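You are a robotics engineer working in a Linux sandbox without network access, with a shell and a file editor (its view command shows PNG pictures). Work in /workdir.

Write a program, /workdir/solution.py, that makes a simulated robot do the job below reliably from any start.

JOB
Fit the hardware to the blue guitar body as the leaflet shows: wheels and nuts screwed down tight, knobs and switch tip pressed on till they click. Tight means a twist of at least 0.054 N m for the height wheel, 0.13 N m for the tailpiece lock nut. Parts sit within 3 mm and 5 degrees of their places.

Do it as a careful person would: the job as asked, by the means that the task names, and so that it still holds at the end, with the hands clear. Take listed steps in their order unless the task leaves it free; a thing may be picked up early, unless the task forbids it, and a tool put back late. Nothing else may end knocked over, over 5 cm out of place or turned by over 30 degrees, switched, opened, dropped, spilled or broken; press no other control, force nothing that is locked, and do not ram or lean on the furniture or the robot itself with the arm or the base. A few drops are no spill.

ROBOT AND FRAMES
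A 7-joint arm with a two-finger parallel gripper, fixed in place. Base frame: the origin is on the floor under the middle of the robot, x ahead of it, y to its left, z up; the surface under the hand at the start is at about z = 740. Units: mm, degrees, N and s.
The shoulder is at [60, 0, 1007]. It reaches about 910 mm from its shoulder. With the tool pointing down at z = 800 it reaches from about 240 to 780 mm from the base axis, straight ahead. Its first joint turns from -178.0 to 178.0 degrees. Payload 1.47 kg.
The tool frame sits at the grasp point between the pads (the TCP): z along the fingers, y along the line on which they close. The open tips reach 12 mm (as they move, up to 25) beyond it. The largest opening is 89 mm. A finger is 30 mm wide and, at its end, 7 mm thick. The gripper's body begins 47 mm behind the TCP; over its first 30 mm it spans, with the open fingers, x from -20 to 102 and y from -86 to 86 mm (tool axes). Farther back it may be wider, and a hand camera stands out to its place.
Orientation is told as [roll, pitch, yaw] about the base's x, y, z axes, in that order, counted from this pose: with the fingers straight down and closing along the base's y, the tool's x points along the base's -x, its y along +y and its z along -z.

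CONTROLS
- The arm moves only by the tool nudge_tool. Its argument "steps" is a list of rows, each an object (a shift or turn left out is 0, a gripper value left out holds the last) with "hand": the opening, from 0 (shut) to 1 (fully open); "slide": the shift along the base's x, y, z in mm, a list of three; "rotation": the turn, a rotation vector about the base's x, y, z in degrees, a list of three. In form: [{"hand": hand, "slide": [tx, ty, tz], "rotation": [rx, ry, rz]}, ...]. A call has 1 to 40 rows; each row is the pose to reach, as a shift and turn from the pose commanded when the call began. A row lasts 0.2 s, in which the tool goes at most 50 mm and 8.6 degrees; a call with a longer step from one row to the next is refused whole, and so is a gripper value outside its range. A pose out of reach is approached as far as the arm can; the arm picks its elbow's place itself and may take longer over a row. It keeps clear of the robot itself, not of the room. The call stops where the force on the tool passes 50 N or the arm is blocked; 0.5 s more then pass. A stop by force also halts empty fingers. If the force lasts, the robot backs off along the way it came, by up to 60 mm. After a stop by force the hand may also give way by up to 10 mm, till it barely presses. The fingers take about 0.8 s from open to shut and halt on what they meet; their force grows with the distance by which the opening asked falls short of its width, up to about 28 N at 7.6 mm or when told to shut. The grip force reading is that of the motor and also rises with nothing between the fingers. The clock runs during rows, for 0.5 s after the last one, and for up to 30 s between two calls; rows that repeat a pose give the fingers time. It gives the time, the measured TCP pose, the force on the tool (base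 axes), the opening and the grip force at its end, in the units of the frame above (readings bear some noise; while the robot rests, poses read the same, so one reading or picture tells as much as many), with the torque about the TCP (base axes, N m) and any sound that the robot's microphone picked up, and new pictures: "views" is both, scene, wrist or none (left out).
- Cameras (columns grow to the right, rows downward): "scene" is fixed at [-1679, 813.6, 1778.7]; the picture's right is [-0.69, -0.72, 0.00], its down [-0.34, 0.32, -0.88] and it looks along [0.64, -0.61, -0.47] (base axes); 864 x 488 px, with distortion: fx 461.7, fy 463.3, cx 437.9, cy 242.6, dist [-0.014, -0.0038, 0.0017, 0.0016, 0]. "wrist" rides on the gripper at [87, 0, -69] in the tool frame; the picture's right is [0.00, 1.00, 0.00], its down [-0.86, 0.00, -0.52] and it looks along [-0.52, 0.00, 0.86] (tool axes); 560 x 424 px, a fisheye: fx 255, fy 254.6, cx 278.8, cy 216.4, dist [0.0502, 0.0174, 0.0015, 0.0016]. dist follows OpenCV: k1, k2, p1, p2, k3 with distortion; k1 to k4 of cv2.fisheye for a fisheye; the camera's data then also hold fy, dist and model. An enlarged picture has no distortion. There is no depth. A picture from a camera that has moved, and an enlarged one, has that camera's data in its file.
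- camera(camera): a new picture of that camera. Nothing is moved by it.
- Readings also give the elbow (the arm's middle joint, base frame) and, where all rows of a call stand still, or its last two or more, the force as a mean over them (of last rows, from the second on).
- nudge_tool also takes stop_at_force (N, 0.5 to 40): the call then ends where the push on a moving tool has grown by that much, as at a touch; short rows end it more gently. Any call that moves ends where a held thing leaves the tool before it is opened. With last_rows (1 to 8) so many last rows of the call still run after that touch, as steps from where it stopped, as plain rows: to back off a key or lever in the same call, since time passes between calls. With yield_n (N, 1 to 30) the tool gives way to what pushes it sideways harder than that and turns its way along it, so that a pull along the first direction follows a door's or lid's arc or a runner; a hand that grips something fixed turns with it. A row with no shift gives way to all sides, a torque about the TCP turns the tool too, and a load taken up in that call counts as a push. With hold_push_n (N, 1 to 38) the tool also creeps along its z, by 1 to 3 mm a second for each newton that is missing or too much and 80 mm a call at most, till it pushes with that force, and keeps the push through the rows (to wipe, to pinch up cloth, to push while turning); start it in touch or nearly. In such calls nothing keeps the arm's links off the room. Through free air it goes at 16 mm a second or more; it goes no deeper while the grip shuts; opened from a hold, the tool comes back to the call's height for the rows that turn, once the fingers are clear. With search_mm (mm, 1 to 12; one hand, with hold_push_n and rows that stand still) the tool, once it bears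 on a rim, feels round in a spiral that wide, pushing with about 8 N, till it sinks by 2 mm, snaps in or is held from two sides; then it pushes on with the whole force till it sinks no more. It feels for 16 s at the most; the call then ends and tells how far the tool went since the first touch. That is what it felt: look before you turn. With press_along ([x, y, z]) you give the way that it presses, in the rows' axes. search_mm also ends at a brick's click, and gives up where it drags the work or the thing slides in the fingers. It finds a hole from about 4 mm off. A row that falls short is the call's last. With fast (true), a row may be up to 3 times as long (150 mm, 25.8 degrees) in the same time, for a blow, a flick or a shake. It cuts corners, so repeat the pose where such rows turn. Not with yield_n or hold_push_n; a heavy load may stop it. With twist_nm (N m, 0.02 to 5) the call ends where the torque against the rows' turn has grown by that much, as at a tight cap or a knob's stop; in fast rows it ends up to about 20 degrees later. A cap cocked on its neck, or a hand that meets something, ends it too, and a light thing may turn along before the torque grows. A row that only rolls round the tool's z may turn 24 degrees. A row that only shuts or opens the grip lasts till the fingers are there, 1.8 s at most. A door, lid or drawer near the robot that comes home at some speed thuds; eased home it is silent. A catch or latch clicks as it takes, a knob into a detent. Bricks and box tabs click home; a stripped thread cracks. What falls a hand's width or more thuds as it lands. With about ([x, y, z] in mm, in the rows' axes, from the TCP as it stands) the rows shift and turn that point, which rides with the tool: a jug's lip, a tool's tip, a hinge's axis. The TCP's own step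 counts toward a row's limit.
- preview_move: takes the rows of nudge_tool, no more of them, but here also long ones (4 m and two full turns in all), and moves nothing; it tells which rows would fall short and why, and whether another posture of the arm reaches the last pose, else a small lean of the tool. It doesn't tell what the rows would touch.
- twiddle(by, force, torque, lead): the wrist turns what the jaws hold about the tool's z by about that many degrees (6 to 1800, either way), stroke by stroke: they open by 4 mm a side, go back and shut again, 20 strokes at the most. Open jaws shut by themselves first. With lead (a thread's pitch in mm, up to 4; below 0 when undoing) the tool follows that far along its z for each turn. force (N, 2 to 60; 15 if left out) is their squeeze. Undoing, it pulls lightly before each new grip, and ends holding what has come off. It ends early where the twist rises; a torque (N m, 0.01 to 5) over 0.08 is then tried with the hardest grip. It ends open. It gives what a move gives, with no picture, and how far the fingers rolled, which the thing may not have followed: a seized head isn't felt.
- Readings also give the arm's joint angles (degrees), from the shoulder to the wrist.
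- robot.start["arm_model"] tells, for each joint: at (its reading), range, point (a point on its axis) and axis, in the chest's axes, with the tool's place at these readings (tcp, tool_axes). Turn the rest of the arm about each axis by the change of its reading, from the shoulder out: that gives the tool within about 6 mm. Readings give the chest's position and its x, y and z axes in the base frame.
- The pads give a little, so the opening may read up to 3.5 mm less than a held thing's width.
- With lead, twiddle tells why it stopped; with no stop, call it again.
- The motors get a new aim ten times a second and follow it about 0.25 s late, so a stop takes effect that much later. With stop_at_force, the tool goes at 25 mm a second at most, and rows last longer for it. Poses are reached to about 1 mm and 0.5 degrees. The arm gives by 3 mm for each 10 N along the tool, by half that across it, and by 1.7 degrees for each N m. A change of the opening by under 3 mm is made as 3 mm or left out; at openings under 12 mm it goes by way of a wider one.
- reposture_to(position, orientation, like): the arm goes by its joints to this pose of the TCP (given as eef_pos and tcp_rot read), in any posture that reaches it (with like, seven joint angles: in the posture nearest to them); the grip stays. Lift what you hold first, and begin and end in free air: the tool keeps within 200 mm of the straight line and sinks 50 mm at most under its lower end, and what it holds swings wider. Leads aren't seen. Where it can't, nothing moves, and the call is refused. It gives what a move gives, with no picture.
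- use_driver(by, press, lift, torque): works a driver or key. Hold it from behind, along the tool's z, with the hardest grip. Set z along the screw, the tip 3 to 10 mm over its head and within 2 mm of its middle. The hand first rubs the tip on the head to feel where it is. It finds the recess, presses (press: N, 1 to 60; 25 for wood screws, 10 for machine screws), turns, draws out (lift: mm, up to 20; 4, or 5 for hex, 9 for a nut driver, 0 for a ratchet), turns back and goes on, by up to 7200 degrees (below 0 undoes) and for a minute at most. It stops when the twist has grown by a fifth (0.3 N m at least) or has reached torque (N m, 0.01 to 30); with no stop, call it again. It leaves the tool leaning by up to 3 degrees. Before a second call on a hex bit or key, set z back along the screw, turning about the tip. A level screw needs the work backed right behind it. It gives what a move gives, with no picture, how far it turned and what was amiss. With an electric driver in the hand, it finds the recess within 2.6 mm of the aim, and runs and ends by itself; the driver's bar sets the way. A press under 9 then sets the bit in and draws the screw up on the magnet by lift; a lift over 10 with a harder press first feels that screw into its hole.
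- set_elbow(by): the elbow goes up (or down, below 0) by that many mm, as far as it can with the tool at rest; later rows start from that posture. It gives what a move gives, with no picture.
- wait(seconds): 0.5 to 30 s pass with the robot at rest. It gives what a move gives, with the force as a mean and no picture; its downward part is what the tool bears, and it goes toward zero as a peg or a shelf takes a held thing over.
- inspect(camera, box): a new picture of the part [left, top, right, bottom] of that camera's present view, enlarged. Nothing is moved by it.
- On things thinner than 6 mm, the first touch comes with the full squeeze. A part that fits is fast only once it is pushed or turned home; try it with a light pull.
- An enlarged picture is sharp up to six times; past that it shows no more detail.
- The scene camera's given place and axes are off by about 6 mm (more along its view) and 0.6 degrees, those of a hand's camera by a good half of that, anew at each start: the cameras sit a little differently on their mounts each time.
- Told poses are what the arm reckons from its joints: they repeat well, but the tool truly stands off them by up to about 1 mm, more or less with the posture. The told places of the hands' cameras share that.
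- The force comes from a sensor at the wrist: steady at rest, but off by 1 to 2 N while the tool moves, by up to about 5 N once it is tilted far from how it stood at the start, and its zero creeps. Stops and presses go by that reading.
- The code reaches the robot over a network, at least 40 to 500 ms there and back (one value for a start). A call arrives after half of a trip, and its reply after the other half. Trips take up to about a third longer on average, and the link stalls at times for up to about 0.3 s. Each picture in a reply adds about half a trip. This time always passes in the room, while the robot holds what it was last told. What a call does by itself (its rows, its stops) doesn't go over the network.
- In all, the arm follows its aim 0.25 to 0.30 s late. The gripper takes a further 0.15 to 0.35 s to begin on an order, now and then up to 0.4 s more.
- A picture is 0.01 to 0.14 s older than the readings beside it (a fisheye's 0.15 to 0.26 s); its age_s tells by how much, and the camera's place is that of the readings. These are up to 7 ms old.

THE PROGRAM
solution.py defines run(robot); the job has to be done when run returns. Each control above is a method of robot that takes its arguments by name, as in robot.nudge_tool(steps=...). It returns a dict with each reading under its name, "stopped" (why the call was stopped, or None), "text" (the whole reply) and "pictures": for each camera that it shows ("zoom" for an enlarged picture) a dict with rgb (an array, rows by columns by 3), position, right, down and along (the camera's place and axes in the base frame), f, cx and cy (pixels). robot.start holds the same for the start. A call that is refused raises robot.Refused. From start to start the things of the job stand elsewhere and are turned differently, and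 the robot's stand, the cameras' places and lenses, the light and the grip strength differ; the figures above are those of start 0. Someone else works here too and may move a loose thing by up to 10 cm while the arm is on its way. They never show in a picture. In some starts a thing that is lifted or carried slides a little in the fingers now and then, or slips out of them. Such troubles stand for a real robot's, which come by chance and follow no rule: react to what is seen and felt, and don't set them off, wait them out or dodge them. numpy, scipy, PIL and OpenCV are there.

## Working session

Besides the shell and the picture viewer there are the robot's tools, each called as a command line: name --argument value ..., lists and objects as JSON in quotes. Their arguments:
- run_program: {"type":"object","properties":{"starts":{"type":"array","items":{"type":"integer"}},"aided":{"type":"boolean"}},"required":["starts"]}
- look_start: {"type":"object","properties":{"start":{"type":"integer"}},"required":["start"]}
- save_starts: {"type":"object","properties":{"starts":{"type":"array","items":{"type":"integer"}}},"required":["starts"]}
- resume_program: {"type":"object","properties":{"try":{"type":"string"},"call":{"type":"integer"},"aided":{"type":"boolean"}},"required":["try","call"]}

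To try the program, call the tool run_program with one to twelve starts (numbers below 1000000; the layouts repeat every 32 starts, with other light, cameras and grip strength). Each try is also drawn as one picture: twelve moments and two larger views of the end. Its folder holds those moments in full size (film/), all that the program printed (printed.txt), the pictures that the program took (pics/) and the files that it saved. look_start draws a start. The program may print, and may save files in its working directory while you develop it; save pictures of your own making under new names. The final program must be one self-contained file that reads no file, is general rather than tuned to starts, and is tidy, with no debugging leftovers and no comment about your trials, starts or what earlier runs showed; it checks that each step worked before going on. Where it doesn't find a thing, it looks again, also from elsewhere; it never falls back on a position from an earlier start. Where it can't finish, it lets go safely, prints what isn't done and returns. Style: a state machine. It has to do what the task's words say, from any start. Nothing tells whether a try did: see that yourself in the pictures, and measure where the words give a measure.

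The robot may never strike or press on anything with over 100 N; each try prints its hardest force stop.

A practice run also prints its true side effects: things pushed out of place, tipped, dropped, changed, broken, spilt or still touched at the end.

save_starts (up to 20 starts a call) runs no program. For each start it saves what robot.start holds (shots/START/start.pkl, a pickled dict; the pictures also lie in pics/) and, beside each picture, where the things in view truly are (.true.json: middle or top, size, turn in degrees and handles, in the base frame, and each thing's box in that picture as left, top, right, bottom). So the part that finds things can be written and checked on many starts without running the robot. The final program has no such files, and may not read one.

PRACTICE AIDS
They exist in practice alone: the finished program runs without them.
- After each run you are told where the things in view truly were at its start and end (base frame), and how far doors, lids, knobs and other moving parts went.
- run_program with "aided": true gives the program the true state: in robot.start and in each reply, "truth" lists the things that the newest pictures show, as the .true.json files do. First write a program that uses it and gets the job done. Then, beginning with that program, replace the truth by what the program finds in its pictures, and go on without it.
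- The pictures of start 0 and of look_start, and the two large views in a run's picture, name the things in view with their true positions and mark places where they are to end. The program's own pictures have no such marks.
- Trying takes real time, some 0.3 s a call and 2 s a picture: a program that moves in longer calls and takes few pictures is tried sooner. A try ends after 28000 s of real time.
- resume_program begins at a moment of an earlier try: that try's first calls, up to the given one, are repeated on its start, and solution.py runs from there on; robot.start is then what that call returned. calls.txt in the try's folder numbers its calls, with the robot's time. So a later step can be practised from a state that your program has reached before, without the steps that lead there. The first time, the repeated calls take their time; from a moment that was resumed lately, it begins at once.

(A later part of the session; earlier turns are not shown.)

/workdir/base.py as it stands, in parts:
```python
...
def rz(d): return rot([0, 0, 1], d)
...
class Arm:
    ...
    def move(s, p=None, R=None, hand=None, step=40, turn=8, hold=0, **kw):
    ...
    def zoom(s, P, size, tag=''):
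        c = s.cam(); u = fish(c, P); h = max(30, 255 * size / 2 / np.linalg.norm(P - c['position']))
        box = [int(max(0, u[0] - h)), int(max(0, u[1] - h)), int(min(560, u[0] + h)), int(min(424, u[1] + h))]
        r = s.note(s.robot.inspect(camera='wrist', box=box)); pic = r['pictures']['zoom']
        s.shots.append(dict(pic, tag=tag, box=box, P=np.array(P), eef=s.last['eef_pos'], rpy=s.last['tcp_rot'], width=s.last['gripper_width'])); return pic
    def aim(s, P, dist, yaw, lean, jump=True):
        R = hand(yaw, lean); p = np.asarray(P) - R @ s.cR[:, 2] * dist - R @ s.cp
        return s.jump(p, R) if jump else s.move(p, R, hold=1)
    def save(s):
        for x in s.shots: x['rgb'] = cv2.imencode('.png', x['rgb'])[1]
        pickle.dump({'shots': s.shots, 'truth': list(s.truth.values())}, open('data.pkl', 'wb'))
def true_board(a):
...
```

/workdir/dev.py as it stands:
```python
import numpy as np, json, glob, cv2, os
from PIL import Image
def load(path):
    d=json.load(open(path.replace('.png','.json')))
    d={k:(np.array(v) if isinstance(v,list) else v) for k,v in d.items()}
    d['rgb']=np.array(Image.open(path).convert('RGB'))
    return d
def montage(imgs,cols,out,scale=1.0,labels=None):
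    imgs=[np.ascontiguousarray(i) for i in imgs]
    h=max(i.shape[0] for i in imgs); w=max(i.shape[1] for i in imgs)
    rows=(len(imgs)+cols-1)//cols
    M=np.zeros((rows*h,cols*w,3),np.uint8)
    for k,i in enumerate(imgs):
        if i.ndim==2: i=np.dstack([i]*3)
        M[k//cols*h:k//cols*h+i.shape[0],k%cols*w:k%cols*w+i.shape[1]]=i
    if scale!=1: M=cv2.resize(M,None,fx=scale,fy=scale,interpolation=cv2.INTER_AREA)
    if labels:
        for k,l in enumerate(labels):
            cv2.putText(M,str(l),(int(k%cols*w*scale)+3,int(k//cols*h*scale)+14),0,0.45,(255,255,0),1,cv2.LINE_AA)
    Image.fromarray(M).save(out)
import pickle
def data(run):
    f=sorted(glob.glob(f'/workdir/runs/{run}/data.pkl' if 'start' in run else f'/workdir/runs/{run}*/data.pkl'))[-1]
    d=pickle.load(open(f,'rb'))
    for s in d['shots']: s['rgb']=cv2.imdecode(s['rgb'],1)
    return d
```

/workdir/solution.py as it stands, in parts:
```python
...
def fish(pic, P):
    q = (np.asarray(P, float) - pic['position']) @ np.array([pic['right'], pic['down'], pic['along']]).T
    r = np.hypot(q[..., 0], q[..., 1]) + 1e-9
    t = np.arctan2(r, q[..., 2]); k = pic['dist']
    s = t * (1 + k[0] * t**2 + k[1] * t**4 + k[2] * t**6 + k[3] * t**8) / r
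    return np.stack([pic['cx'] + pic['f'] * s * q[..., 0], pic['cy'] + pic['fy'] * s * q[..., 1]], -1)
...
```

View /tmp/a.png

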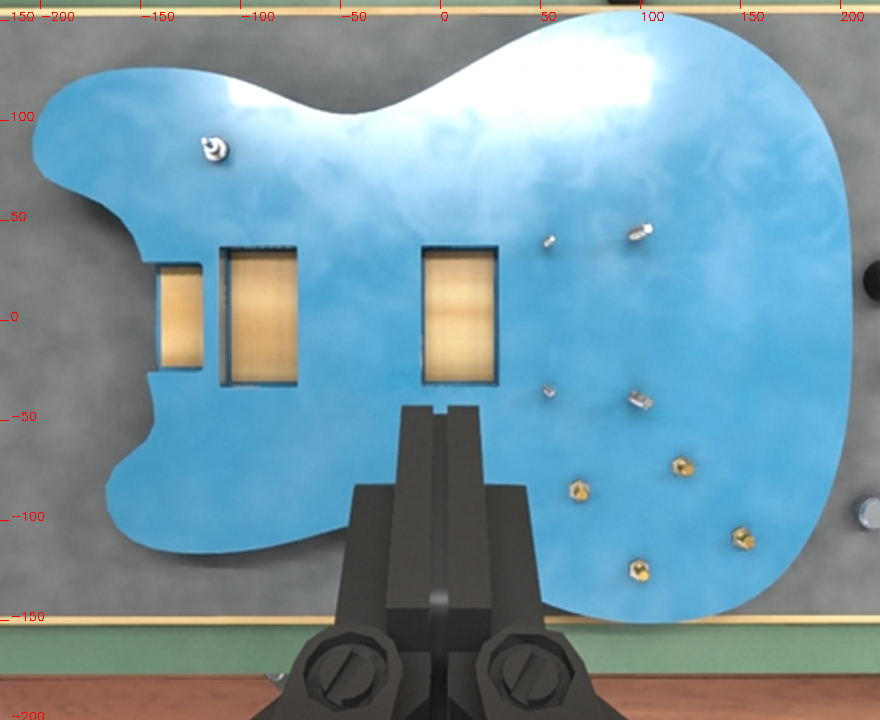

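```bash
cd /workdir; cat > p_close.py <<'E'
def run(robot):
    a = Arm(robot)
    c, yaw = true_board(a)
    B = lambda u, v, z: np.r_[c + rz(yaw)[:2, :2] @ [u, v], z]
    F = dict(post1=(53,38,806), post2=(53,-36,806), stud1=(98,42,808), stud2=(98,-40,808), pot1=(69,-85,803), pot2=(120,-73,803), pot3=(98,-124,803), pot4=(149,-108,803))
    def go(P, dist, y, lean):
        try:
            a.aim(P, dist, yaw + y, lean); a.move(hold=1); return True
        except robot.Refused as e: print('refused', P, y, lean)
    for y, lean in ((90, 31), (0, 0), (180, 0), (90, -15)):
        if go(B(0,-10,798), 400, y, lean): a.zoom(B(0,0,798), 450, 'body')
    for y, lean in ((90, 20), (0, -15), (180, -15)):
        if go(B(75,0,800), 210, y, lean):
            for k in ('post1','post2','stud1','stud2'): a.zoom(B(*F[k]), 40, k)
        if go(B(110,-100,800), 210, y, lean):
            for k in ('pot1','pot2','pot3','pot4'): a.zoom(B(*F[k]), 40, k)
        if go(B(-112,85,808), 200, y, lean): a.zoom(B(-112,85,808), 45, 'switch')
        if go(B(-45,0,798), 230, y, lean):
            a.zoom(B(-100,0,798), 120, 'cavn'); a.zoom(B(10,0,798), 110, 'cavb')
    for y, lean in ((90, 31), (0, 10), (180, 10), (90, -15)):
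        if go(B(-365,0,768), 260, y, lean): a.zoom(B(-365,0,768), 160, 'rings')
    go(B(0,0,798), 300, 90, 0)
    for h in (1, .7, .45, .25, .12, 0):
        r = a.move(hand=h, hold=2); print(h, r['gripper_width'], r['finger_force'])
        a.zoom(a.p + a.R @ [0,0,12], 130 if h > .3 else 70, 'fingers')
    a.save()
E
cat base.py p_close.py > solution.py
```

```text
(no output)
```

run_program --starts '[12]'

```text
start 12: the program crashed; ended at 0 s after 0 calls; force stops 0; side effects: none; picture: runs/009_start12/film.png
truly, at the start (base frame, mm): gold humbucker middle [527.0, 368.0, 766.0], turned -156.0 degrees; pickup ring middle [436.0, 340.0, 764.0], turned -90.0 degrees; black humbucker middle [551.0, 260.0, 766.0], turned -90.0 degrees; pickup ring middle [436.0, 260.0, 764.0], turned -90.0 degrees; saddle bridge middle [319.0, 354.0, 760.0], turned 31.0 degrees; tailpiece middle [321.0, 270.0, 758.0], turned -90.0 degrees; tailpiece spacer middle [368.0, -340.0, 765.0], turned -90.0 degrees; tailpiece spacer middle [368.0, -395.0, 765.0], turned -90.0 degrees; switch ring middle [336.0, -465.0, 762.0], turned -90.0 degrees; height wheel middle [311.0, -340.0, 764.0], turned -90.0 degrees; tailpiece lock nut middle [326.0, -305.0, 758.0], turned 107.0 degrees; height wheel middle [311.0, -395.0, 764.0], turned -90.0 degrees; tailpiece lock nut middle [437.0, -385.0, 758.0], turned -40.0 degrees; amber speed knob middle [274.0, -402.0, 760.0], turned -1.0 degrees; amber speed knob middle [407.0, -332.0, 760.0], turned -46.0 degrees; black speed knob middle [455.0, -315.0, 760.0], turned -117.0 degrees
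truly, at the end (base frame, mm): gold humbucker middle [527.0, 368.0, 766.0], turned -156.0 degrees; pickup ring middle [436.0, 340.0, 764.0], turned -90.0 degrees; black humbucker middle [551.0, 260.0, 766.0], turned -90.0 degrees; pickup ring middle [436.0, 260.0, 764.0], turned -90.0 degrees; saddle bridge middle [319.0, 354.0, 760.0], turned 31.0 degrees; tailpiece middle [321.0, 270.0, 758.0], turned -90.0 degrees; tailpiece spacer middle [368.0, -340.0, 765.0], turned -90.0 degrees; tailpiece spacer middle [368.0, -395.0, 765.0], turned -90.0 degrees; switch ring middle [336.0, -465.0, 762.0], turned -90.0 degrees; height wheel middle [311.0, -340.0, 764.0], turned -90.0 degrees; tailpiece lock nut middle [326.0, -305.0, 758.0], turned 107.0 degrees; height wheel middle [311.0, -395.0, 764.0], turned -90.0 degrees; tailpiece lock nut middle [437.0, -385.0, 758.0], turned -40.0 degrees; amber speed knob middle [274.0, -402.0, 760.0], turned -1.0 degrees; amber speed knob middle [407.0, -332.0, 760.0], turned -46.0 degrees; black speed knob middle [455.0, -315.0, 760.0], turned -117.0 degrees
Traceback (most recent call last):
  File "solution.py", line 76, in run
    c, yaw = true_board(a)
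    ^^^^^^
TypeError: cannot unpack non-iterable NoneType object
```

```bash
cd /workdir; python3 -c "
from dev import *
S=data('009')['shots']
print([(i,s['tag']) for i,s in enumerate(S)])
"
```

```text
Traceback (most recent call last):
  File "<string>", line 3, in <module>
    S=data('009')['shots']
      ~~~~^^^^^^^
  File "/workdir/dev.py", line 23, in data
    f=sorted(glob.glob(f'/workdir/runs/{run}/data.pkl' if 'start' in run else f'/workdir/runs/{run}*/data.pkl'))[-1]
      ~~~~~~~~~~~~~~~~~~~~~~~~~~~~~~~~~~~~~~~~~~~~~~~~~~~~~~~~~~~~~~~~~~~~~~~~~~~~~~~~~~~~~~~~~~~~~~~~~~~~~~~~~~^^^^
IndexError: list index out of range
```

run_program --starts '[12]' --aided true

```text
start 12: the program ran to its end; ended at 107 s after 95 calls; force stops 0; side effects: none; picture: runs/010_start12/film.png
truly, at the start (base frame, mm): gold humbucker middle [527.0, 368.0, 766.0], turned -156.0 degrees; pickup ring middle [436.0, 340.0, 764.0], turned -90.0 degrees; black humbucker middle [551.0, 260.0, 766.0], turned -90.0 degrees; pickup ring middle [436.0, 260.0, 764.0], turned -90.0 degrees; saddle bridge middle [319.0, 354.0, 760.0], turned 31.0 degrees; tailpiece middle [321.0, 270.0, 758.0], turned -90.0 degrees; tailpiece spacer middle [368.0, -340.0, 765.0], turned -90.0 degrees; tailpiece spacer middle [368.0, -395.0, 765.0], turned -90.0 degrees; switch ring middle [336.0, -465.0, 762.0], turned -90.0 degrees; height wheel middle [311.0, -340.0, 764.0], turned -90.0 degrees; tailpiece lock nut middle [326.0, -305.0, 758.0], turned 107.0 degrees; height wheel middle [311.0, -395.0, 764.0], turned -90.0 degrees; tailpiece lock nut middle [437.0, -385.0, 758.0], turned -40.0 degrees; amber speed knob middle [274.0, -402.0, 760.0], turned -1.0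 degrees; amber speed knob middle [407.0, -332.0, 760.0], turned -46.0 degrees; black speed knob middle [455.0, -315.0, 760.0], turned -117.0 degrees
truly, at the end (base frame, mm): gold humbucker middle [527.0, 368.0, 766.0], turned -156.0 degrees; pickup ring middle [436.0, 340.0, 764.0], turned -90.0 degrees; black humbucker middle [551.0, 260.0, 766.0], turned -90.0 degrees; pickup ring middle [436.0, 260.0, 764.0], turned -90.0 degrees; saddle bridge middle [319.0, 354.0, 760.0], turned 31.0 degrees; tailpiece middle [321.0, 270.0, 758.0], turned -90.0 degrees; tailpiece spacer middle [368.0, -340.0, 765.0], turned -90.0 degrees; tailpiece spacer middle [368.0, -395.0, 765.0], turned -90.0 degrees; switch ring middle [336.0, -465.0, 762.0], turned -90.0 degrees; height wheel middle [311.0, -340.0, 764.0], turned -90.0 degrees; tailpiece lock nut middle [326.0, -305.0, 758.0], turned 107.0 degrees; height wheel middle [311.0, -395.0, 764.0], turned -90.0 degrees; tailpiece lock nut middle [437.0, -385.0, 758.0], turned -40.0 degrees; amber speed knob middle [274.0, -402.0, 760.0], turned -1.0 degrees; amber speed knob middle [407.0, -332.0, 760.0], turned -46.0 degrees; black speed knob middle [455.0, -315.0, 760.0], turned -117.0 degrees
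1 88.7 0.1
0.7 61.9 0.0
0.45 40.1 0.1
0.25 22.0 0.0
0.12 10.8 0.1
0 0.0 22.6
```

```bash
cd /workdir; python3 -c "
from dev import *
S=data('010')['shots']
print(' '.join(f'{i}:'+s['tag'] for i,s in enumerate(S)))
L=[s for t in ('post1','stud1','pot1','switch') for s in S if s['tag']==t]
montage([s['rgb'][100:460,100:460] for s in L],6,'/tmp/a.png',0.85,[s['tag'] for s in L])
L=[s for s in S if s['tag'] in('cavn','fingers')]
montage([s['rgb'] for s in L],5,'/tmp/b.png',0.6,[s['tag'] for s in L])
"
```

```text
0:body 1:body 2:body 3:body 4:post1 5:post2 6:stud1 7:stud2 8:pot1 9:pot2 10:pot3 11:pot4 12:switch 13:cavn 14:cavb 15:post1 16:post2 17:stud1 18:stud2 19:pot1 20:pot2 21:pot3 22:pot4 23:switch 24:cavn 25:cavb 26:post1 27:post2 28:stud1 29:stud2 30:pot1 31:pot2 32:pot3 33:pot4 34:switch 35:cavn 36:cavb 37:rings 38:rings 39:rings 40:rings 41:fingers 42:fingers 43:fingers 44:fingers 45:fingers 46:fingers
```

View /tmp/a.png

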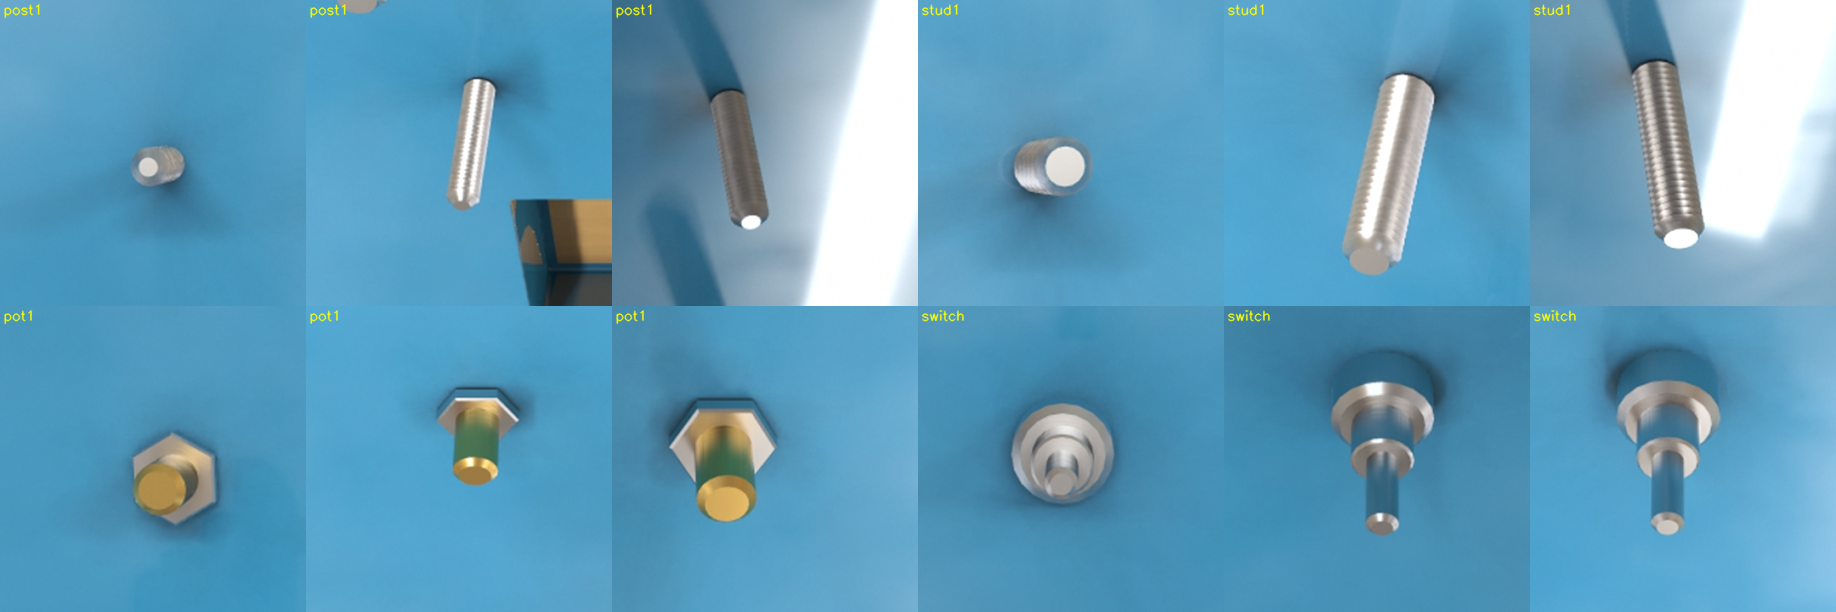

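View /tmp/b.png

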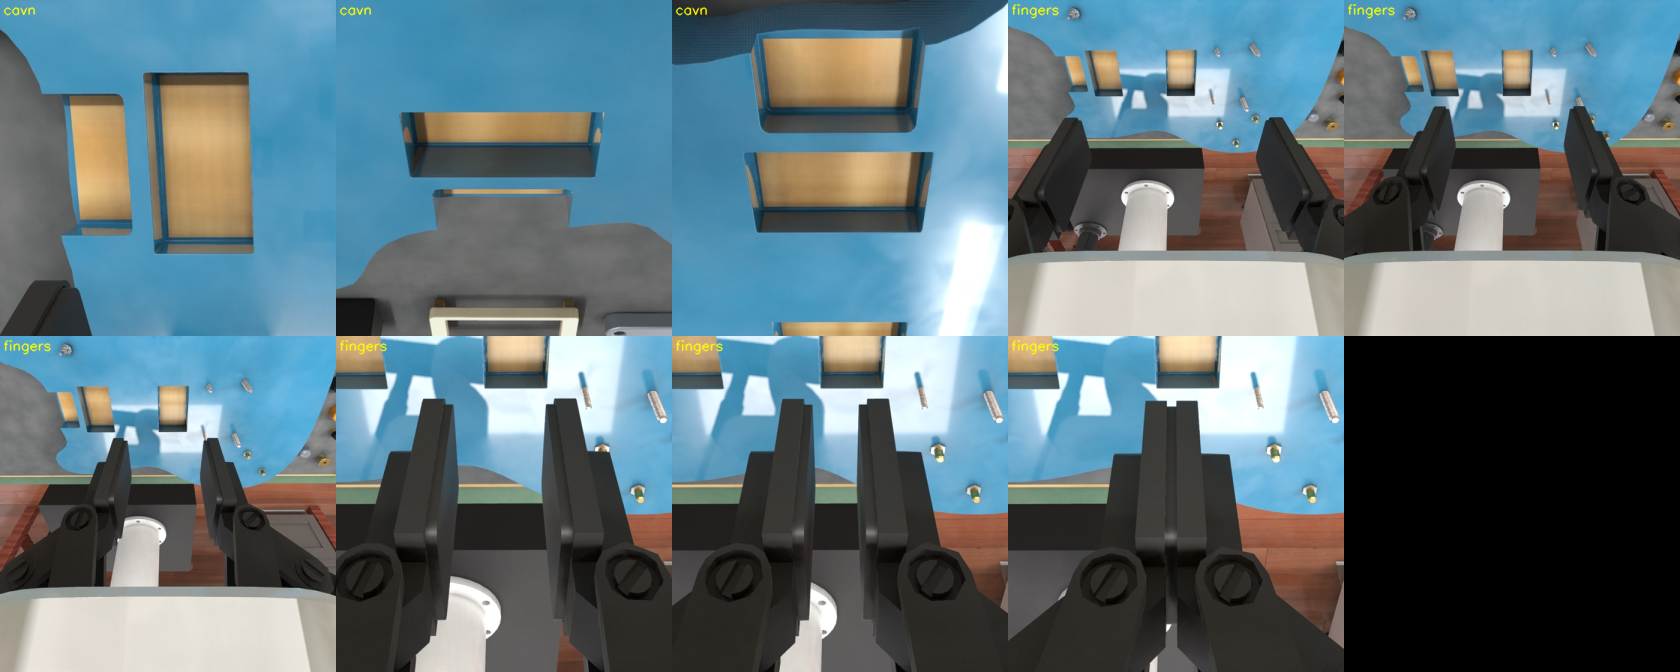

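```bash
mkdir -p /workdir/src && cd /workdir
cat > src/a_geom.py <<'E'
import math

import cv2
import numpy as np
from scipy.spatial.transform import Rotation

# ---------------------------------------------------------------- geometry

X, Y, Z = np.eye(3)


def unit(v):
    v = np.asarray(v, float)
    return v / (np.linalg.norm(v, axis=-1, keepdims=True) + 1e-12)


def spin(vector):
    """Rotation matrix of a rotation vector in radians."""
    return cv2.Rodrigues(np.asarray(vector, float))[0]


def turn(axis, degrees):
    return spin(unit(axis) * math.radians(degrees))


def turn_vector(R):
    """Rotation vector of a matrix, in degrees."""
    return Rotation.from_matrix(R).as_rotvec(degrees=True)


def angle(a, b):
    return math.degrees(math.acos(np.clip(unit(a) @ unit(b), -1, 1)))


def swing(a, b):
    """The shortest rotation that takes direction a to direction b."""
    axis = np.cross(a, b)
    if np.linalg.norm(axis) < 1e-9:
        axis = np.cross(a, X if abs(unit(a)[0]) < 0.9 else Y)
    return turn(axis, angle(a, b))


def bearing(v):
    return math.degrees(math.atan2(v[1], v[0]))


def heading(degrees):
    return np.array([math.cos(math.radians(degrees)), math.sin(math.radians(degrees)), 0.0])


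def wrap(degrees):
    return (degrees + 180) % 360 - 180


class Pose:
    """A rigid placement: axes R and origin p."""

    def __init__(self, p=(0, 0, 0), R=np.eye(3)):
        self.p, self.R = np.array(p, float), np.array(R, float)

    def __matmul__(self, other):
        if isinstance(other, Pose):
            return Pose(self.R @ other.p + self.p, self.R @ other.R)
        return np.asarray(other, float) @ self.R.T + self.p

    def inverse(self):
        return Pose(-self.R.T @ self.p, self.R.T)

    def local(self, points):
        return (np.asarray(points, float) - self.p) @ self.R

    def shifted(self, by):
        return Pose(self.p + by, self.R)

    def turned(self, R, about):
        return Pose(about + R @ (self.p - about), R @ self.R)

    @property
    def axis(self):
        return self.R[:, 2]


E
cat > src/b_shape.py <<'E'
# ---------------------------------------------------------------- shapes


class Edges:
    """Points on a shape's edges, with tangents and the normals of the two faces that meet there.

    Each shows where it is part of the outline; one with a crease weight also shows on the inside.
    """

    def __init__(self, rows):
        self.rows = rows = np.asarray(rows, float).reshape(-1, 13)
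        self.point, self.tangent = rows[:, 0:3], rows[:, 3:6]
        self.face1, self.face2, self.crease = rows[:, 6:9], rows[:, 9:12], rows[:, 12]

    def __add__(self, other):
        return Edges(np.vstack([self.rows, other.rows]))

    def placed(self, pose):
        turned = [v @ pose.R.T for v in (self.tangent, self.face1, self.face2)]
        return Edges(np.column_stack([pose @ self.point, *turned, self.crease]))


def rounded_path(half, sides):
    """Points round a rectangle (which may shrink to a line or a point), with outward normals."""
    angles = (np.arange(sides) * 360 / sides).reshape(4, -1)
    points, normals = [], []
    for quarter, sign in zip(angles, ((1, 1), (-1, 1), (-1, -1), (1, -1))):
        for a in [*quarter, quarter[0] + 90]:
            points.append([sign[0] * half[0], sign[1] * half[1], 0.0])
            normals.append(heading(a))
    return np.array(points), np.array(normals)


def swept_edges(path, normals, profile, pitch, upright=0.0):
    """Edges of a profile of (offset, height, crease) points swept round a closed path."""
    rings = [path + r * normals + z * Z for r, z, _ in profile]
    along = np.roll(rings[int(np.argmax([r for r, _, _ in profile]))], -1, 0)
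    along = along - rings[int(np.argmax([r for r, _, _ in profile]))]
    keep = np.linalg.norm(along, axis=1) > 1e-6
    outward = unit(np.cross(along[keep], Z))
    slopes = [(0.0, -1.0)] + [unit([b[1] - a[1], a[0] - b[0]]) for a, b in zip(profile, profile[1:])] + [(0.0, 1.0)]
    faces = [outward * nr + nz * Z for nr, nz in slopes]
    rows = []
    for k, ring in enumerate(rings):
        start, step = ring[keep], np.roll(ring, -1, 0)[keep] - ring[keep]
        ends = np.cumsum(np.linalg.norm(step, axis=1))
        count = max(12, int(ends[-1] / pitch))
        for s in (np.arange(count) + 0.5) * ends[-1] / count:
            i = int(np.searchsorted(ends, s))
            at = start[i] + step[i] - unit(step[i]) * (ends[i] - s)
            rows.append([*at, *unit(step[i]), *faces[k][i], *faces[k + 1][i], profile[k][2]])
        if k + 1 < len(rings) and profile[k + 1][1] != profile[k][1]:
            rise = rings[k + 1][keep] - start
            count = int(np.linalg.norm(rise[0]) / pitch + 0.3)
            for i in range(len(start)):
                for s in (np.arange(count) + 0.5) / max(count, 1):
                    rows.append([*(start[i] + s * rise[i]), *unit(rise[i]), *faces[k + 1][i], *faces[k + 1][i - 1], upright])
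    return Edges(rows)


def marking(at, radius, half=(0, 0), facing=1, pitch=1.2, weight=1.0):
    """A closed line drawn on a flat face that looks up (facing 1) or down (-1)."""
    edges = swept_edges(*rounded_path(half, 32), [(radius, 0, weight)], pitch).placed(Pose(at))
    edges.face1[:] = edges.face2[:] = facing * Z
    return edges


class Solid:
    """A profile of (radius, height, crease) points swept round a rectangle of the given half sizes."""

    def __init__(self, profile, half=(0, 0), at=(0, 0, 0), sides=32):
        self.profile, self.half, self.at, self.sides = profile, np.array(half, float), np.array(at, float), sides
        self.radii, self.heights = np.array(profile, float)[:, :2].T

    def edges(self, pitch):
        return swept_edges(*rounded_path(self.half, self.sides), self.profile, pitch).placed(Pose(self.at))

    def distance(self, points):
        """About how far points lie outside (below 0: inside)."""
        q = points - self.at
        over = np.abs(q[..., :2]) - self.half
        side = np.linalg.norm(np.maximum(over, 0), axis=-1) + np.minimum(over.max(-1), 0)
        side = side - np.interp(q[..., 2], self.heights, self.radii)
        end = np.maximum(self.heights[0] - q[..., 2], q[..., 2] - self.heights[-1])
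        return np.hypot(np.maximum(side, 0), np.maximum(end, 0)) + np.minimum(np.maximum(side, end), 0)

    def hull(self):
        path, normals = rounded_path(self.half, 24)
        return np.vstack([path + r * normals + z * Z for r, z, _ in self.profile]) + self.at


def block(low, high):
    low, high = np.array(low, float), np.array(high, float)
    return Solid([(0.01, low[2], 1), (0.01, high[2], 1)], (high - low)[:2] / 2, [*(low + high)[:2] / 2, 0])


E
cat > src/c_vision.py <<'E'
# ---------------------------------------------------------------- pictures and edge fitting


def sample(image, uv):
    """Values of an image at an array of pixel positions."""
    flat = np.asarray(uv, np.float32).reshape(-1, 2)
    padded = np.vstack([flat, np.zeros((-len(flat) % 512 + 512, 2), np.float32)]).reshape(-1, 512, 2)
    values = cv2.remap(image, padded, None, cv2.INTER_LINEAR, borderMode=cv2.BORDER_CONSTANT)
    return values.reshape(-1, *image.shape[2:])[:len(flat)].reshape(*uv.shape[:-1], *image.shape[2:])


class View:
    """An enlarged picture (a pinhole one) with its camera, and where its edges are."""

    def __init__(self, picture, mount):
        self.rgb = np.ascontiguousarray(picture["rgb"])
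        self.f, self.centre = picture["f"], np.array([picture["cx"], picture["cy"]])
        axes = np.array([picture["right"], picture["down"], picture["along"]]).T
        self.told = Pose(picture["position"], Rotation.from_matrix(axes).as_matrix())
        self.camera = self.told @ mount
        self.free = np.ones(self.rgb.shape[:2], np.uint8)
        self.tensors = {}

    def project(self, points):
        q = self.camera.local(points)
        return self.centre + self.f * q[..., :2] / np.maximum(q[..., 2:], 1.0)

    def on_level(self, uv, z):
        """Where the rays through pixels meet the level z."""
        flat = (np.asarray(uv, float) - self.centre) / self.f
        rays = np.concatenate([flat, np.ones_like(flat[..., :1])], -1) @ self.camera.R.T
        return self.camera.p + rays * (z - self.camera.p[2]) / np.minimum(rays[..., 2:], -1e-3)

    def scale(self, point):
        """Pixels for each millimetre at a point."""
        return self.f / max(self.camera.local(point)[2], 1.0)

    def shows(self, uv):
        return sample(self.free, uv) > 0

    def tensor(self, blur):
        """Colour gradients as (xx - yy, 2 xy), in units of the weakest edge that counts."""
        if blur not in self.tensors:
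            image = cv2.GaussianBlur(np.sqrt(self.rgb.astype(np.float32) + 12), (0, 0), blur)
            gx, gy = (cv2.Sobel(image, cv2.CV_32F, *d) * blur / 8 for d in ((1, 0), (0, 1)))
            floor = 3.0 * math.sqrt(np.percentile((gx * gx + gy * gy).sum(2)[::3, ::3], 35)) + 0.1
            self.tensors[blur] = np.dstack([(gx * gx - gy * gy).sum(2), 2 * (gx * gy).sum(2)]) / floor ** 2
        return self.tensors[blur]

    def contrast(self, uv, normal, blur):
        """Strength of the edge across the given normals at pixels."""
        t = sample(self.tensor(blur), uv)
        nx, ny = normal[..., 0], normal[..., 1]
        along = t[..., 0] * (nx * nx - ny * ny) + t[..., 1] * 2 * nx * ny
        return np.sqrt(np.maximum(3 * along - 2 * np.hypot(t[..., 0], t[..., 1]), 0))


def facing_edges(edges, pose, view):
    """Which edge points would show from a view if nothing stood before them, with their weights."""
    sight = unit(pose.local(view.camera.p) - edges.point)
    a, b = (sight * edges.face1).sum(1), (sight * edges.face2).sum(1)
    weight = np.where(a * b < 0, 1.0, edges.crease * (np.minimum(a, b) > 0.12))
    weight *= np.abs((sight * edges.tangent).sum(1)) < 0.96
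    index = np.flatnonzero(weight)
    return index, weight[index]


def match_edges(edges, pose, view, reach, hidden=None):
    """For each edge point that shows: where it is, its normal in the picture, and the way to the best edge near it."""
    index, weight = facing_edges(edges, pose, view)
    points = pose @ edges.point[index]
    uv = view.project(points)
    along = view.project(points + 0.2 * edges.tangent[index] @ pose.R.T) - uv
    normal = unit(along[:, ::-1] * [1, -1])
    keep = view.shows(uv) & view.shows(uv + 3 * normal) & view.shows(uv - 3 * normal)
    if hidden is not None and keep.any():
        keep[keep] = ~hidden(points[keep], view.camera.p)
    points, uv, normal, weight = points[keep], uv[keep], normal[keep], weight[keep]
    scale = view.scale(points.mean(0)) if len(points) else 1.0
    span = max(reach * scale, 2.5)
    blur = 1.2 if span < 14 else 2.4
    steps = np.linspace(-span, span, 2 * int(span / blur * 1.3 + 1) + 1)
    strength = view.contrast(uv[:, None] + steps[:, None] * normal[:, None], normal[:, None], blur)
    left, mid, right = strength[:, :-2], strength[:, 1:-1], strength[:, 2:]
    merit = (mid >= left) * (mid > right) * mid ** 2 / (mid ** 2 + 1.5) * (1 + 0.1 * np.log1p(mid))
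    merit *= 1 - 0.6 * np.abs(steps[1:-1]) / span
    rows, best = np.arange(len(points)), merit.argmax(1)
    l, m, r = left[rows, best], mid[rows, best], right[rows, best]
    gap = steps[best + 1] + (steps[1] - steps[0]) * np.clip(0.5 * (l - r) / (l - 2 * m + r - 1e-9), -0.5, 0.5)
    found = (merit[rows, best] > 0) * m ** 2 / (m ** 2 + 1.5)
    return points, normal, gap, found, weight, scale


def edge_equations(points, normal, view, about):
    """How each gap closes as the shape moves (shift, turn about a point) and as the camera does."""
    q = view.camera.local(points)
    pull = np.column_stack([normal, -(normal * q[:, :2]).sum(1) / q[:, 2]]) * view.f / q[:, 2:]
    world = pull @ view.camera.R.T
    return np.hstack([world, np.cross(points - about, world)]), -np.hstack([pull, np.cross(q, pull)])


def trust(gap, found, weight, reach, scale):
    """Weights of matched edges, such that stray ones count for little."""
    spread = max(0.35 * reach * scale, 0.7)
    return weight * found / (1 + (gap / spread) ** 2) ** 2 / spread ** 2


def fit_pose(edges, pose, views, reaches, slack, hidden=None, prior=None):
    """Moves a shape till its edges lie on those in the views.

    slack: how far (mm along, degrees about the base axes) the pose is thought to be from the prior.
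    """
    prior = prior or pose
    stiffness = 8 / np.r_[slack[:3], np.radians(slack[3:])] ** 2
    for reach in reaches:
        off = np.r_[prior.p - pose.p, np.radians(turn_vector(prior.R @ pose.R.T))]
        H, g = np.diag(stiffness), stiffness * off
        for view in views:
            points, normal, gap, found, weight, scale = match_edges(edges, pose, view, reach, hidden)
            J = edge_equations(points, normal, view, pose.p)[0]
            w = trust(gap, found, weight, reach, scale)
            H += J.T @ (J * w[:, None])
            g += J.T @ (w * gap)
        step = np.linalg.solve(H, g)
        pose = Pose(pose.p + step[:3], spin(step[3:]) @ pose.R)
    return pose


def agreement(edges, pose, views, hidden=None, within=0.3):
    """The share of a shape's visible edges that the views show, and how many points that rests on."""
    good = total = 0.0
    for view in views:
        _, _, gap, found, weight, scale = match_edges(edges, pose, view, 3 * within, hidden)
        good += (weight * np.minimum(1.25 * found, 1) / (1 + (gap / max(within * scale, 1.0)) ** 4)).sum()
        total += weight.sum()
    return good / (total + 5), total


E
cat > devv.py <<'E'
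from dev import *
exec(open('/workdir/src/a_geom.py').read()); exec(open('/workdir/src/b_shape.py').read()); exec(open('/workdir/src/c_vision.py').read())
def draw(view, items, crop=None, up=1):
    im=view.rgb.copy()
    if up!=1: im=cv2.resize(im,None,fx=up,fy=up,interpolation=cv2.INTER_CUBIC)
    for e,p in items:
        i,w=facing_edges(e,p,view); uv=(view.project(p@e.point[i])+.5)*up-.5
        for u in uv:
            if np.abs(u).max()<5000: cv2.circle(im,(int(round(u[0]*16)),int(round(u[1]*16))),16,(255,0,0),-1,cv2.LINE_AA,4)
    return im
def ortho(view,pose,u0,u1,v0,v1,res):
    U,V=np.meshgrid(np.arange(u0,u1,res),np.arange(v1,v0,-res))
    uv=view.project(pose@np.dstack([U,V,0*U])).astype('f4')
    return cv2.remap(view.rgb,uv,None,cv2.INTER_CUBIC)
E
cat > cal1.py <<'E'
from devv import *
from scipy.optimize import least_squares
S=data('010')['shots']; S8=data('008')['shots']
board=Pose([436,-65,0],turn(Z,-90))
# params: mount6, body x y z yaw, cav hw hl, cavn u, cavb u, ring: x y z yaw, ow ol iw il sep
def model(x):
    body=Pose(x[6:9],turn(Z,x[9]))
    cav=lambda u: marking([u,0,0],0.5,(x[10]-.5,x[11]-.5),pitch=2)
    ring=lambda u: marking([u,0,0],0.01,(x[20],x[21]),pitch=2)+marking([u,0,0],2,(x[18]-2,x[19]-2),pitch=2)
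    return {'cavn':(cav(x[12]),body),'cavb':(cav(x[12]+x[13]),body),'rings':(ring(-x[22]/2)+ring(x[22]/2),Pose(x[14:17],turn(Z,x[17])))}
def bundle(x,free,model,shots,reaches,sig=None):
    V=[View(s,Pose()) for s in shots]
    for reach in reaches:
        m=model(x); obs=[]
        for s,v in zip(shots,V):
            v.camera=v.told@Pose(x[:3],spin(np.radians(x[3:6])))
            e,p=m[s['tag']]
            pts,n,gap,found,w,scale=match_edges(e,p,v,reach)
            loc=p.local(pts); idx=np.array([np.argmin(((e.point-q)**2).sum(1)) for q in loc],int)
            obs.append((idx,n,v.project(pts)+gap[:,None]*n,np.sqrt(trust(gap,found,w,reach,scale)),gap/scale,found))
        def res(x):
            m=model(x); out=[]
            for s,v,(idx,n,uv,w,_,_) in zip(shots,V,obs):
                v.camera=v.told@Pose(x[:3],spin(np.radians(x[3:6])))
                e,p=m[s['tag']]
                out.append(w*((v.project(p@e.point[np.minimum(idx,len(e.point)-1)])-uv)*n).sum(1))
            return np.concatenate(out)
        r0=res(x); J=[]
        for k in free:
            y=x.copy(); y[k]+=1e-4; J.append((res(y)-r0)/1e-4)
        J=np.array(J).T; J[np.abs(J)>1e3]=0
        x[free]-=np.linalg.solve(J.T@J+1e-2*np.eye(len(free)),J.T@r0)
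    for s,v in zip(shots,V): v.camera=v.told@Pose(x[:3],spin(np.radians(x[3:6])))
    print('med gap',[(s['tag'],round(float(np.median(np.abs(o[4]))),2)) for s,o in zip(shots,obs)])
    return x,V
if __name__=='__main__':
    np.set_printoptions(precision=2,suppress=True,linewidth=200)
    x=np.array([0,0,0,0,0,0, 436,-65,798,-90, 20,36,-91,101, 436,300,767.5,-90, 23,45.5,19.5,35.5,80.])
    shots=[s for s in S if s['tag'] in('cavn','cavb','rings')]
    x,V=bundle(x,list(range(10))+[14,15,16,17],model,shots,[5,5,4,3,2,2])
    x,V=bundle(x,[k for k in range(23) if k!=12],model,shots,[1.5,1,1,.6,.6,.5])
    print(x); m=model(x); np.save('x1.npy',x)
    montage([draw(v,[m[s['tag']]]) for s,v in zip(shots,V)],5,'/tmp/a.png',0.7)
E
python3 cal1.py
```

```text
med gap [('cavn', 0.2), ('cavb', 0.71), ('cavn', 0.13), ('cavb', 0.09), ('cavn', 0.2), ('cavb', 0.2), ('rings', 0.21), ('rings', 0.11), ('rings', 0.14), ('rings', 0.21)]
med gap [('cavn', 0.14), ('cavb', 0.41), ('cavn', 0.17), ('cavb', 0.03), ('cavn', 0.08), ('cavb', 0.04), ('rings', 0.18), ('rings', 0.11), ('rings', 0.07), ('rings', 0.11)]
[  1.09  -0.46 -65.86  -0.26  -0.12   0.12 436.11 -51.37 796.18 -89.97  25.22  45.59 -91.   129.42 435.77 300.23 767.22 -89.97  28.48  56.36  24.47  43.93  99.23]
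```

View /tmp/a.png

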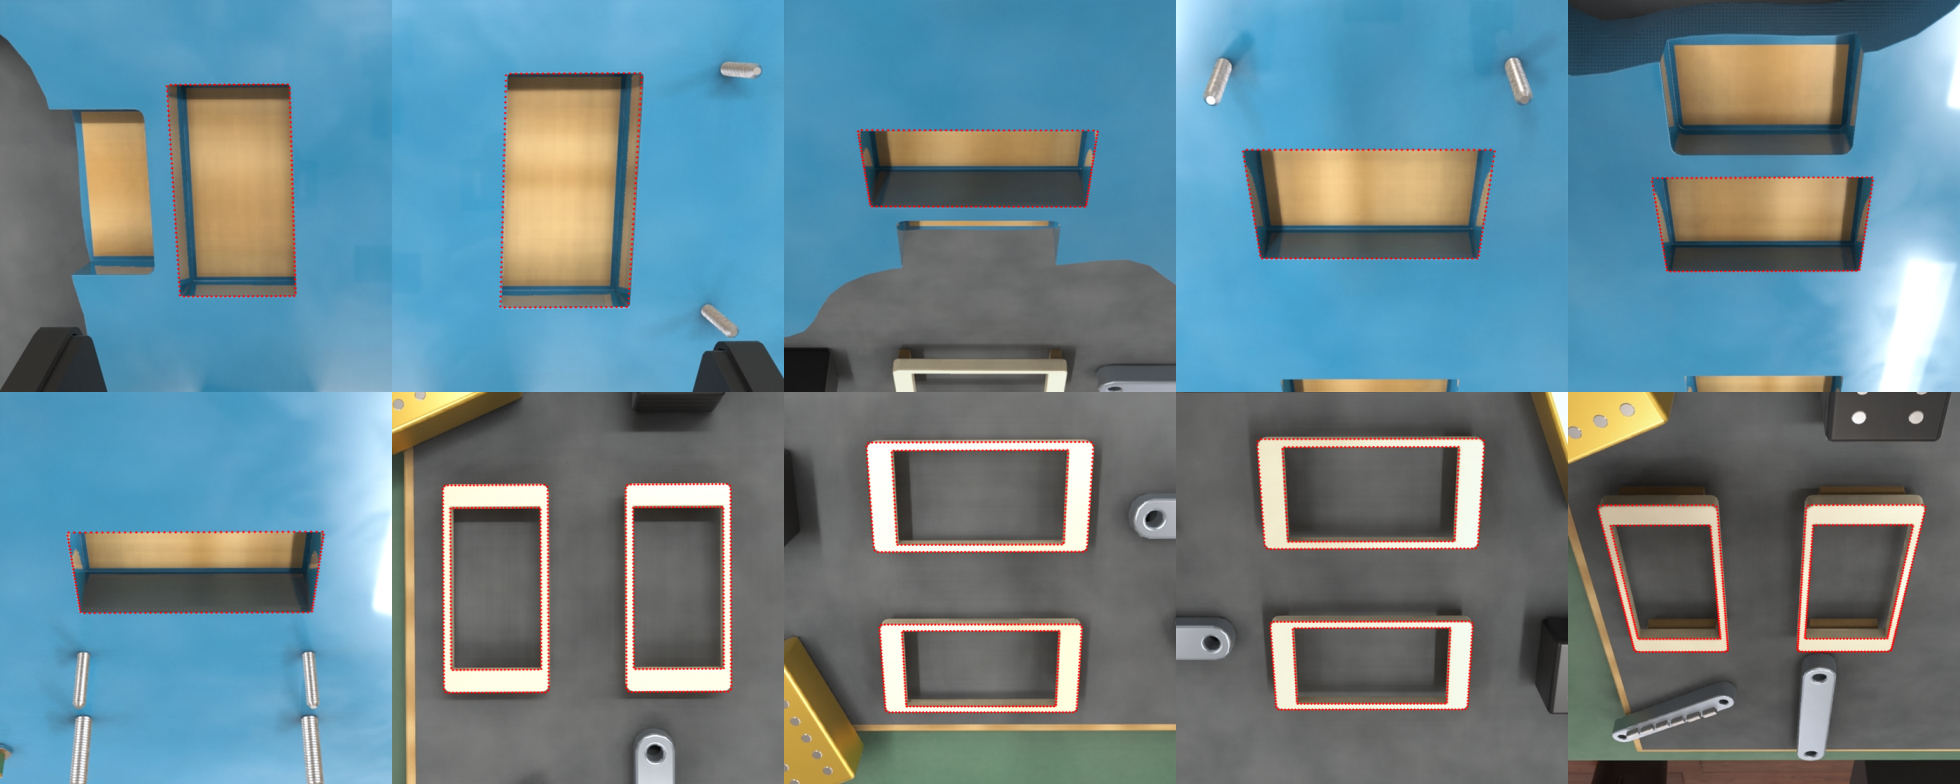

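```bash
cd /workdir && cat > cal2.py <<'E'
from cal1 import *
np.set_printoptions(precision=2,suppress=True,linewidth=200)
x=np.array([0,0,0,0,0,0, 436,-65,798,-90, 20,36,-91,101, 436,300,767.5,-90, 23,45.5,19.5,35.5,80.])
shots=[s for s in S if s['tag'] in('cavn','cavb','rings')]
x,V=bundle(x,list(range(10))+[14,15,16,17],model,shots,[5,5,4,3,2,2])
x,V=bundle(x,[k for k in range(22) if k!=12],model,shots,[1.5,1,1,.6,.6,.5])
print(x); np.save('x1.npy',x)
mount=Pose(x[:3],spin(np.radians(x[3:6]))); body=Pose(x[6:9],turn(Z,x[9]))
C=1
FE=dict(post=[Solid([(2,0,0),(2,18.8,C),(1.,20,C)])], stud=[Solid([(3,0,0),(3,23.8,C),(2,25,C)])],
 pot=[Solid([(3,2,0),(3,10.2,C),(2.2,11,C)])], switch=[Solid([(6,0,0),(6,5,C),(5,6,C)]),Solid([(3.5,6,0),(3.5,13,C)]),Solid([(1.75,13,0),(1.75,24.4,C),(1.2,25,C)])])
F = dict(post1=(53,37), post2=(53,-37), stud1=(98,41), stud2=(98,-41), pot1=(69,-85), pot2=(120,-73), pot3=(98,-124), pot4=(149,-108),switch=(-112,85))
ims=[]
for k,uv in F.items():
    V=[View(s,mount) for s in S if s['tag']==k]
    so=FE[k.rstrip('1234')]; e=so[0].edges(.6)
    for s in so[1:]: e=e+s.edges(.6)
    p=fit_pose(e,body@Pose([*uv,0]),V,[4,3,2,1,1,.5,.5,.3],np.array([5,5,5,.01,.01,.01]))
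    print(k,body.local(p.p),agreement(e,p,V))
    if k in('post1','stud1','pot1','switch'):
        for v in V:
            u=v.project(p@[0,0,10]).astype(int); im=draw(v,[(e,p)],up=2)
            im=cv2.copyMakeBorder(im,300,300,300,300,0)
            ims.append(im[2*u[1]+50:2*u[1]+550,2*u[0]+140:2*u[0]+460])
montage(ims,6,'/tmp/a.png',1)
E
python3 cal2.py
```

```text
med gap [('cavn', 0.2), ('cavb', 0.71), ('cavn', 0.13), ('cavb', 0.09), ('cavn', 0.2), ('cavb', 0.2), ('rings', 0.21), ('rings', 0.11), ('rings', 0.14), ('rings', 0.21)]
med gap [('cavn', 0.24), ('cavb', 0.37), ('cavn', 0.1), ('cavb', 0.02), ('cavn', 0.09), ('cavb', 0.05), ('rings', 0.1), ('rings', 0.07), ('rings', 0.05), ('rings', 0.12)]
[  1.21  -0.52  -2.82  -0.29  -0.23   0.38 435.9  -64.13 796.62 -90.23  19.83  35.87 -91.   101.93 435.8  300.06 767.43 -90.24  22.96  45.48  19.73  35.27  80.  ]
post1 [54.46 37.49 -0.1 ] (np.float64(0.694204003580303), np.float64(233.0))
post2 [ 55.12 -36.53  -0.62] (np.float64(0.7757602549705022), np.float64(304.0))
stud1 [98.78 41.5   1.15] (np.float64(0.7932397045640507), np.float64(326.0))
stud2 [ 99.2  -40.51   0.8 ] (np.float64(0.8418861978227559), np.float64(416.0))
pot1 [ 68.75 -86.01  -0.97] (np.float64(0.10821899114046143), np.float64(243.0))
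pot2 [119.46 -74.46  -0.03] (np.float64(0.17952518427321776), np.float64(232.0))
pot3 [  97.43 -124.34    0.65] (np.float64(0.11375842758717594), np.float64(268.0))
pot4 [ 149.38 -108.26   -0.27] (np.float64(0.11490081670791225), np.float64(265.0))
switch [-111.8    83.75   -0.39] (np.float64(0.47575916136657204), np.float64(789.0))
```

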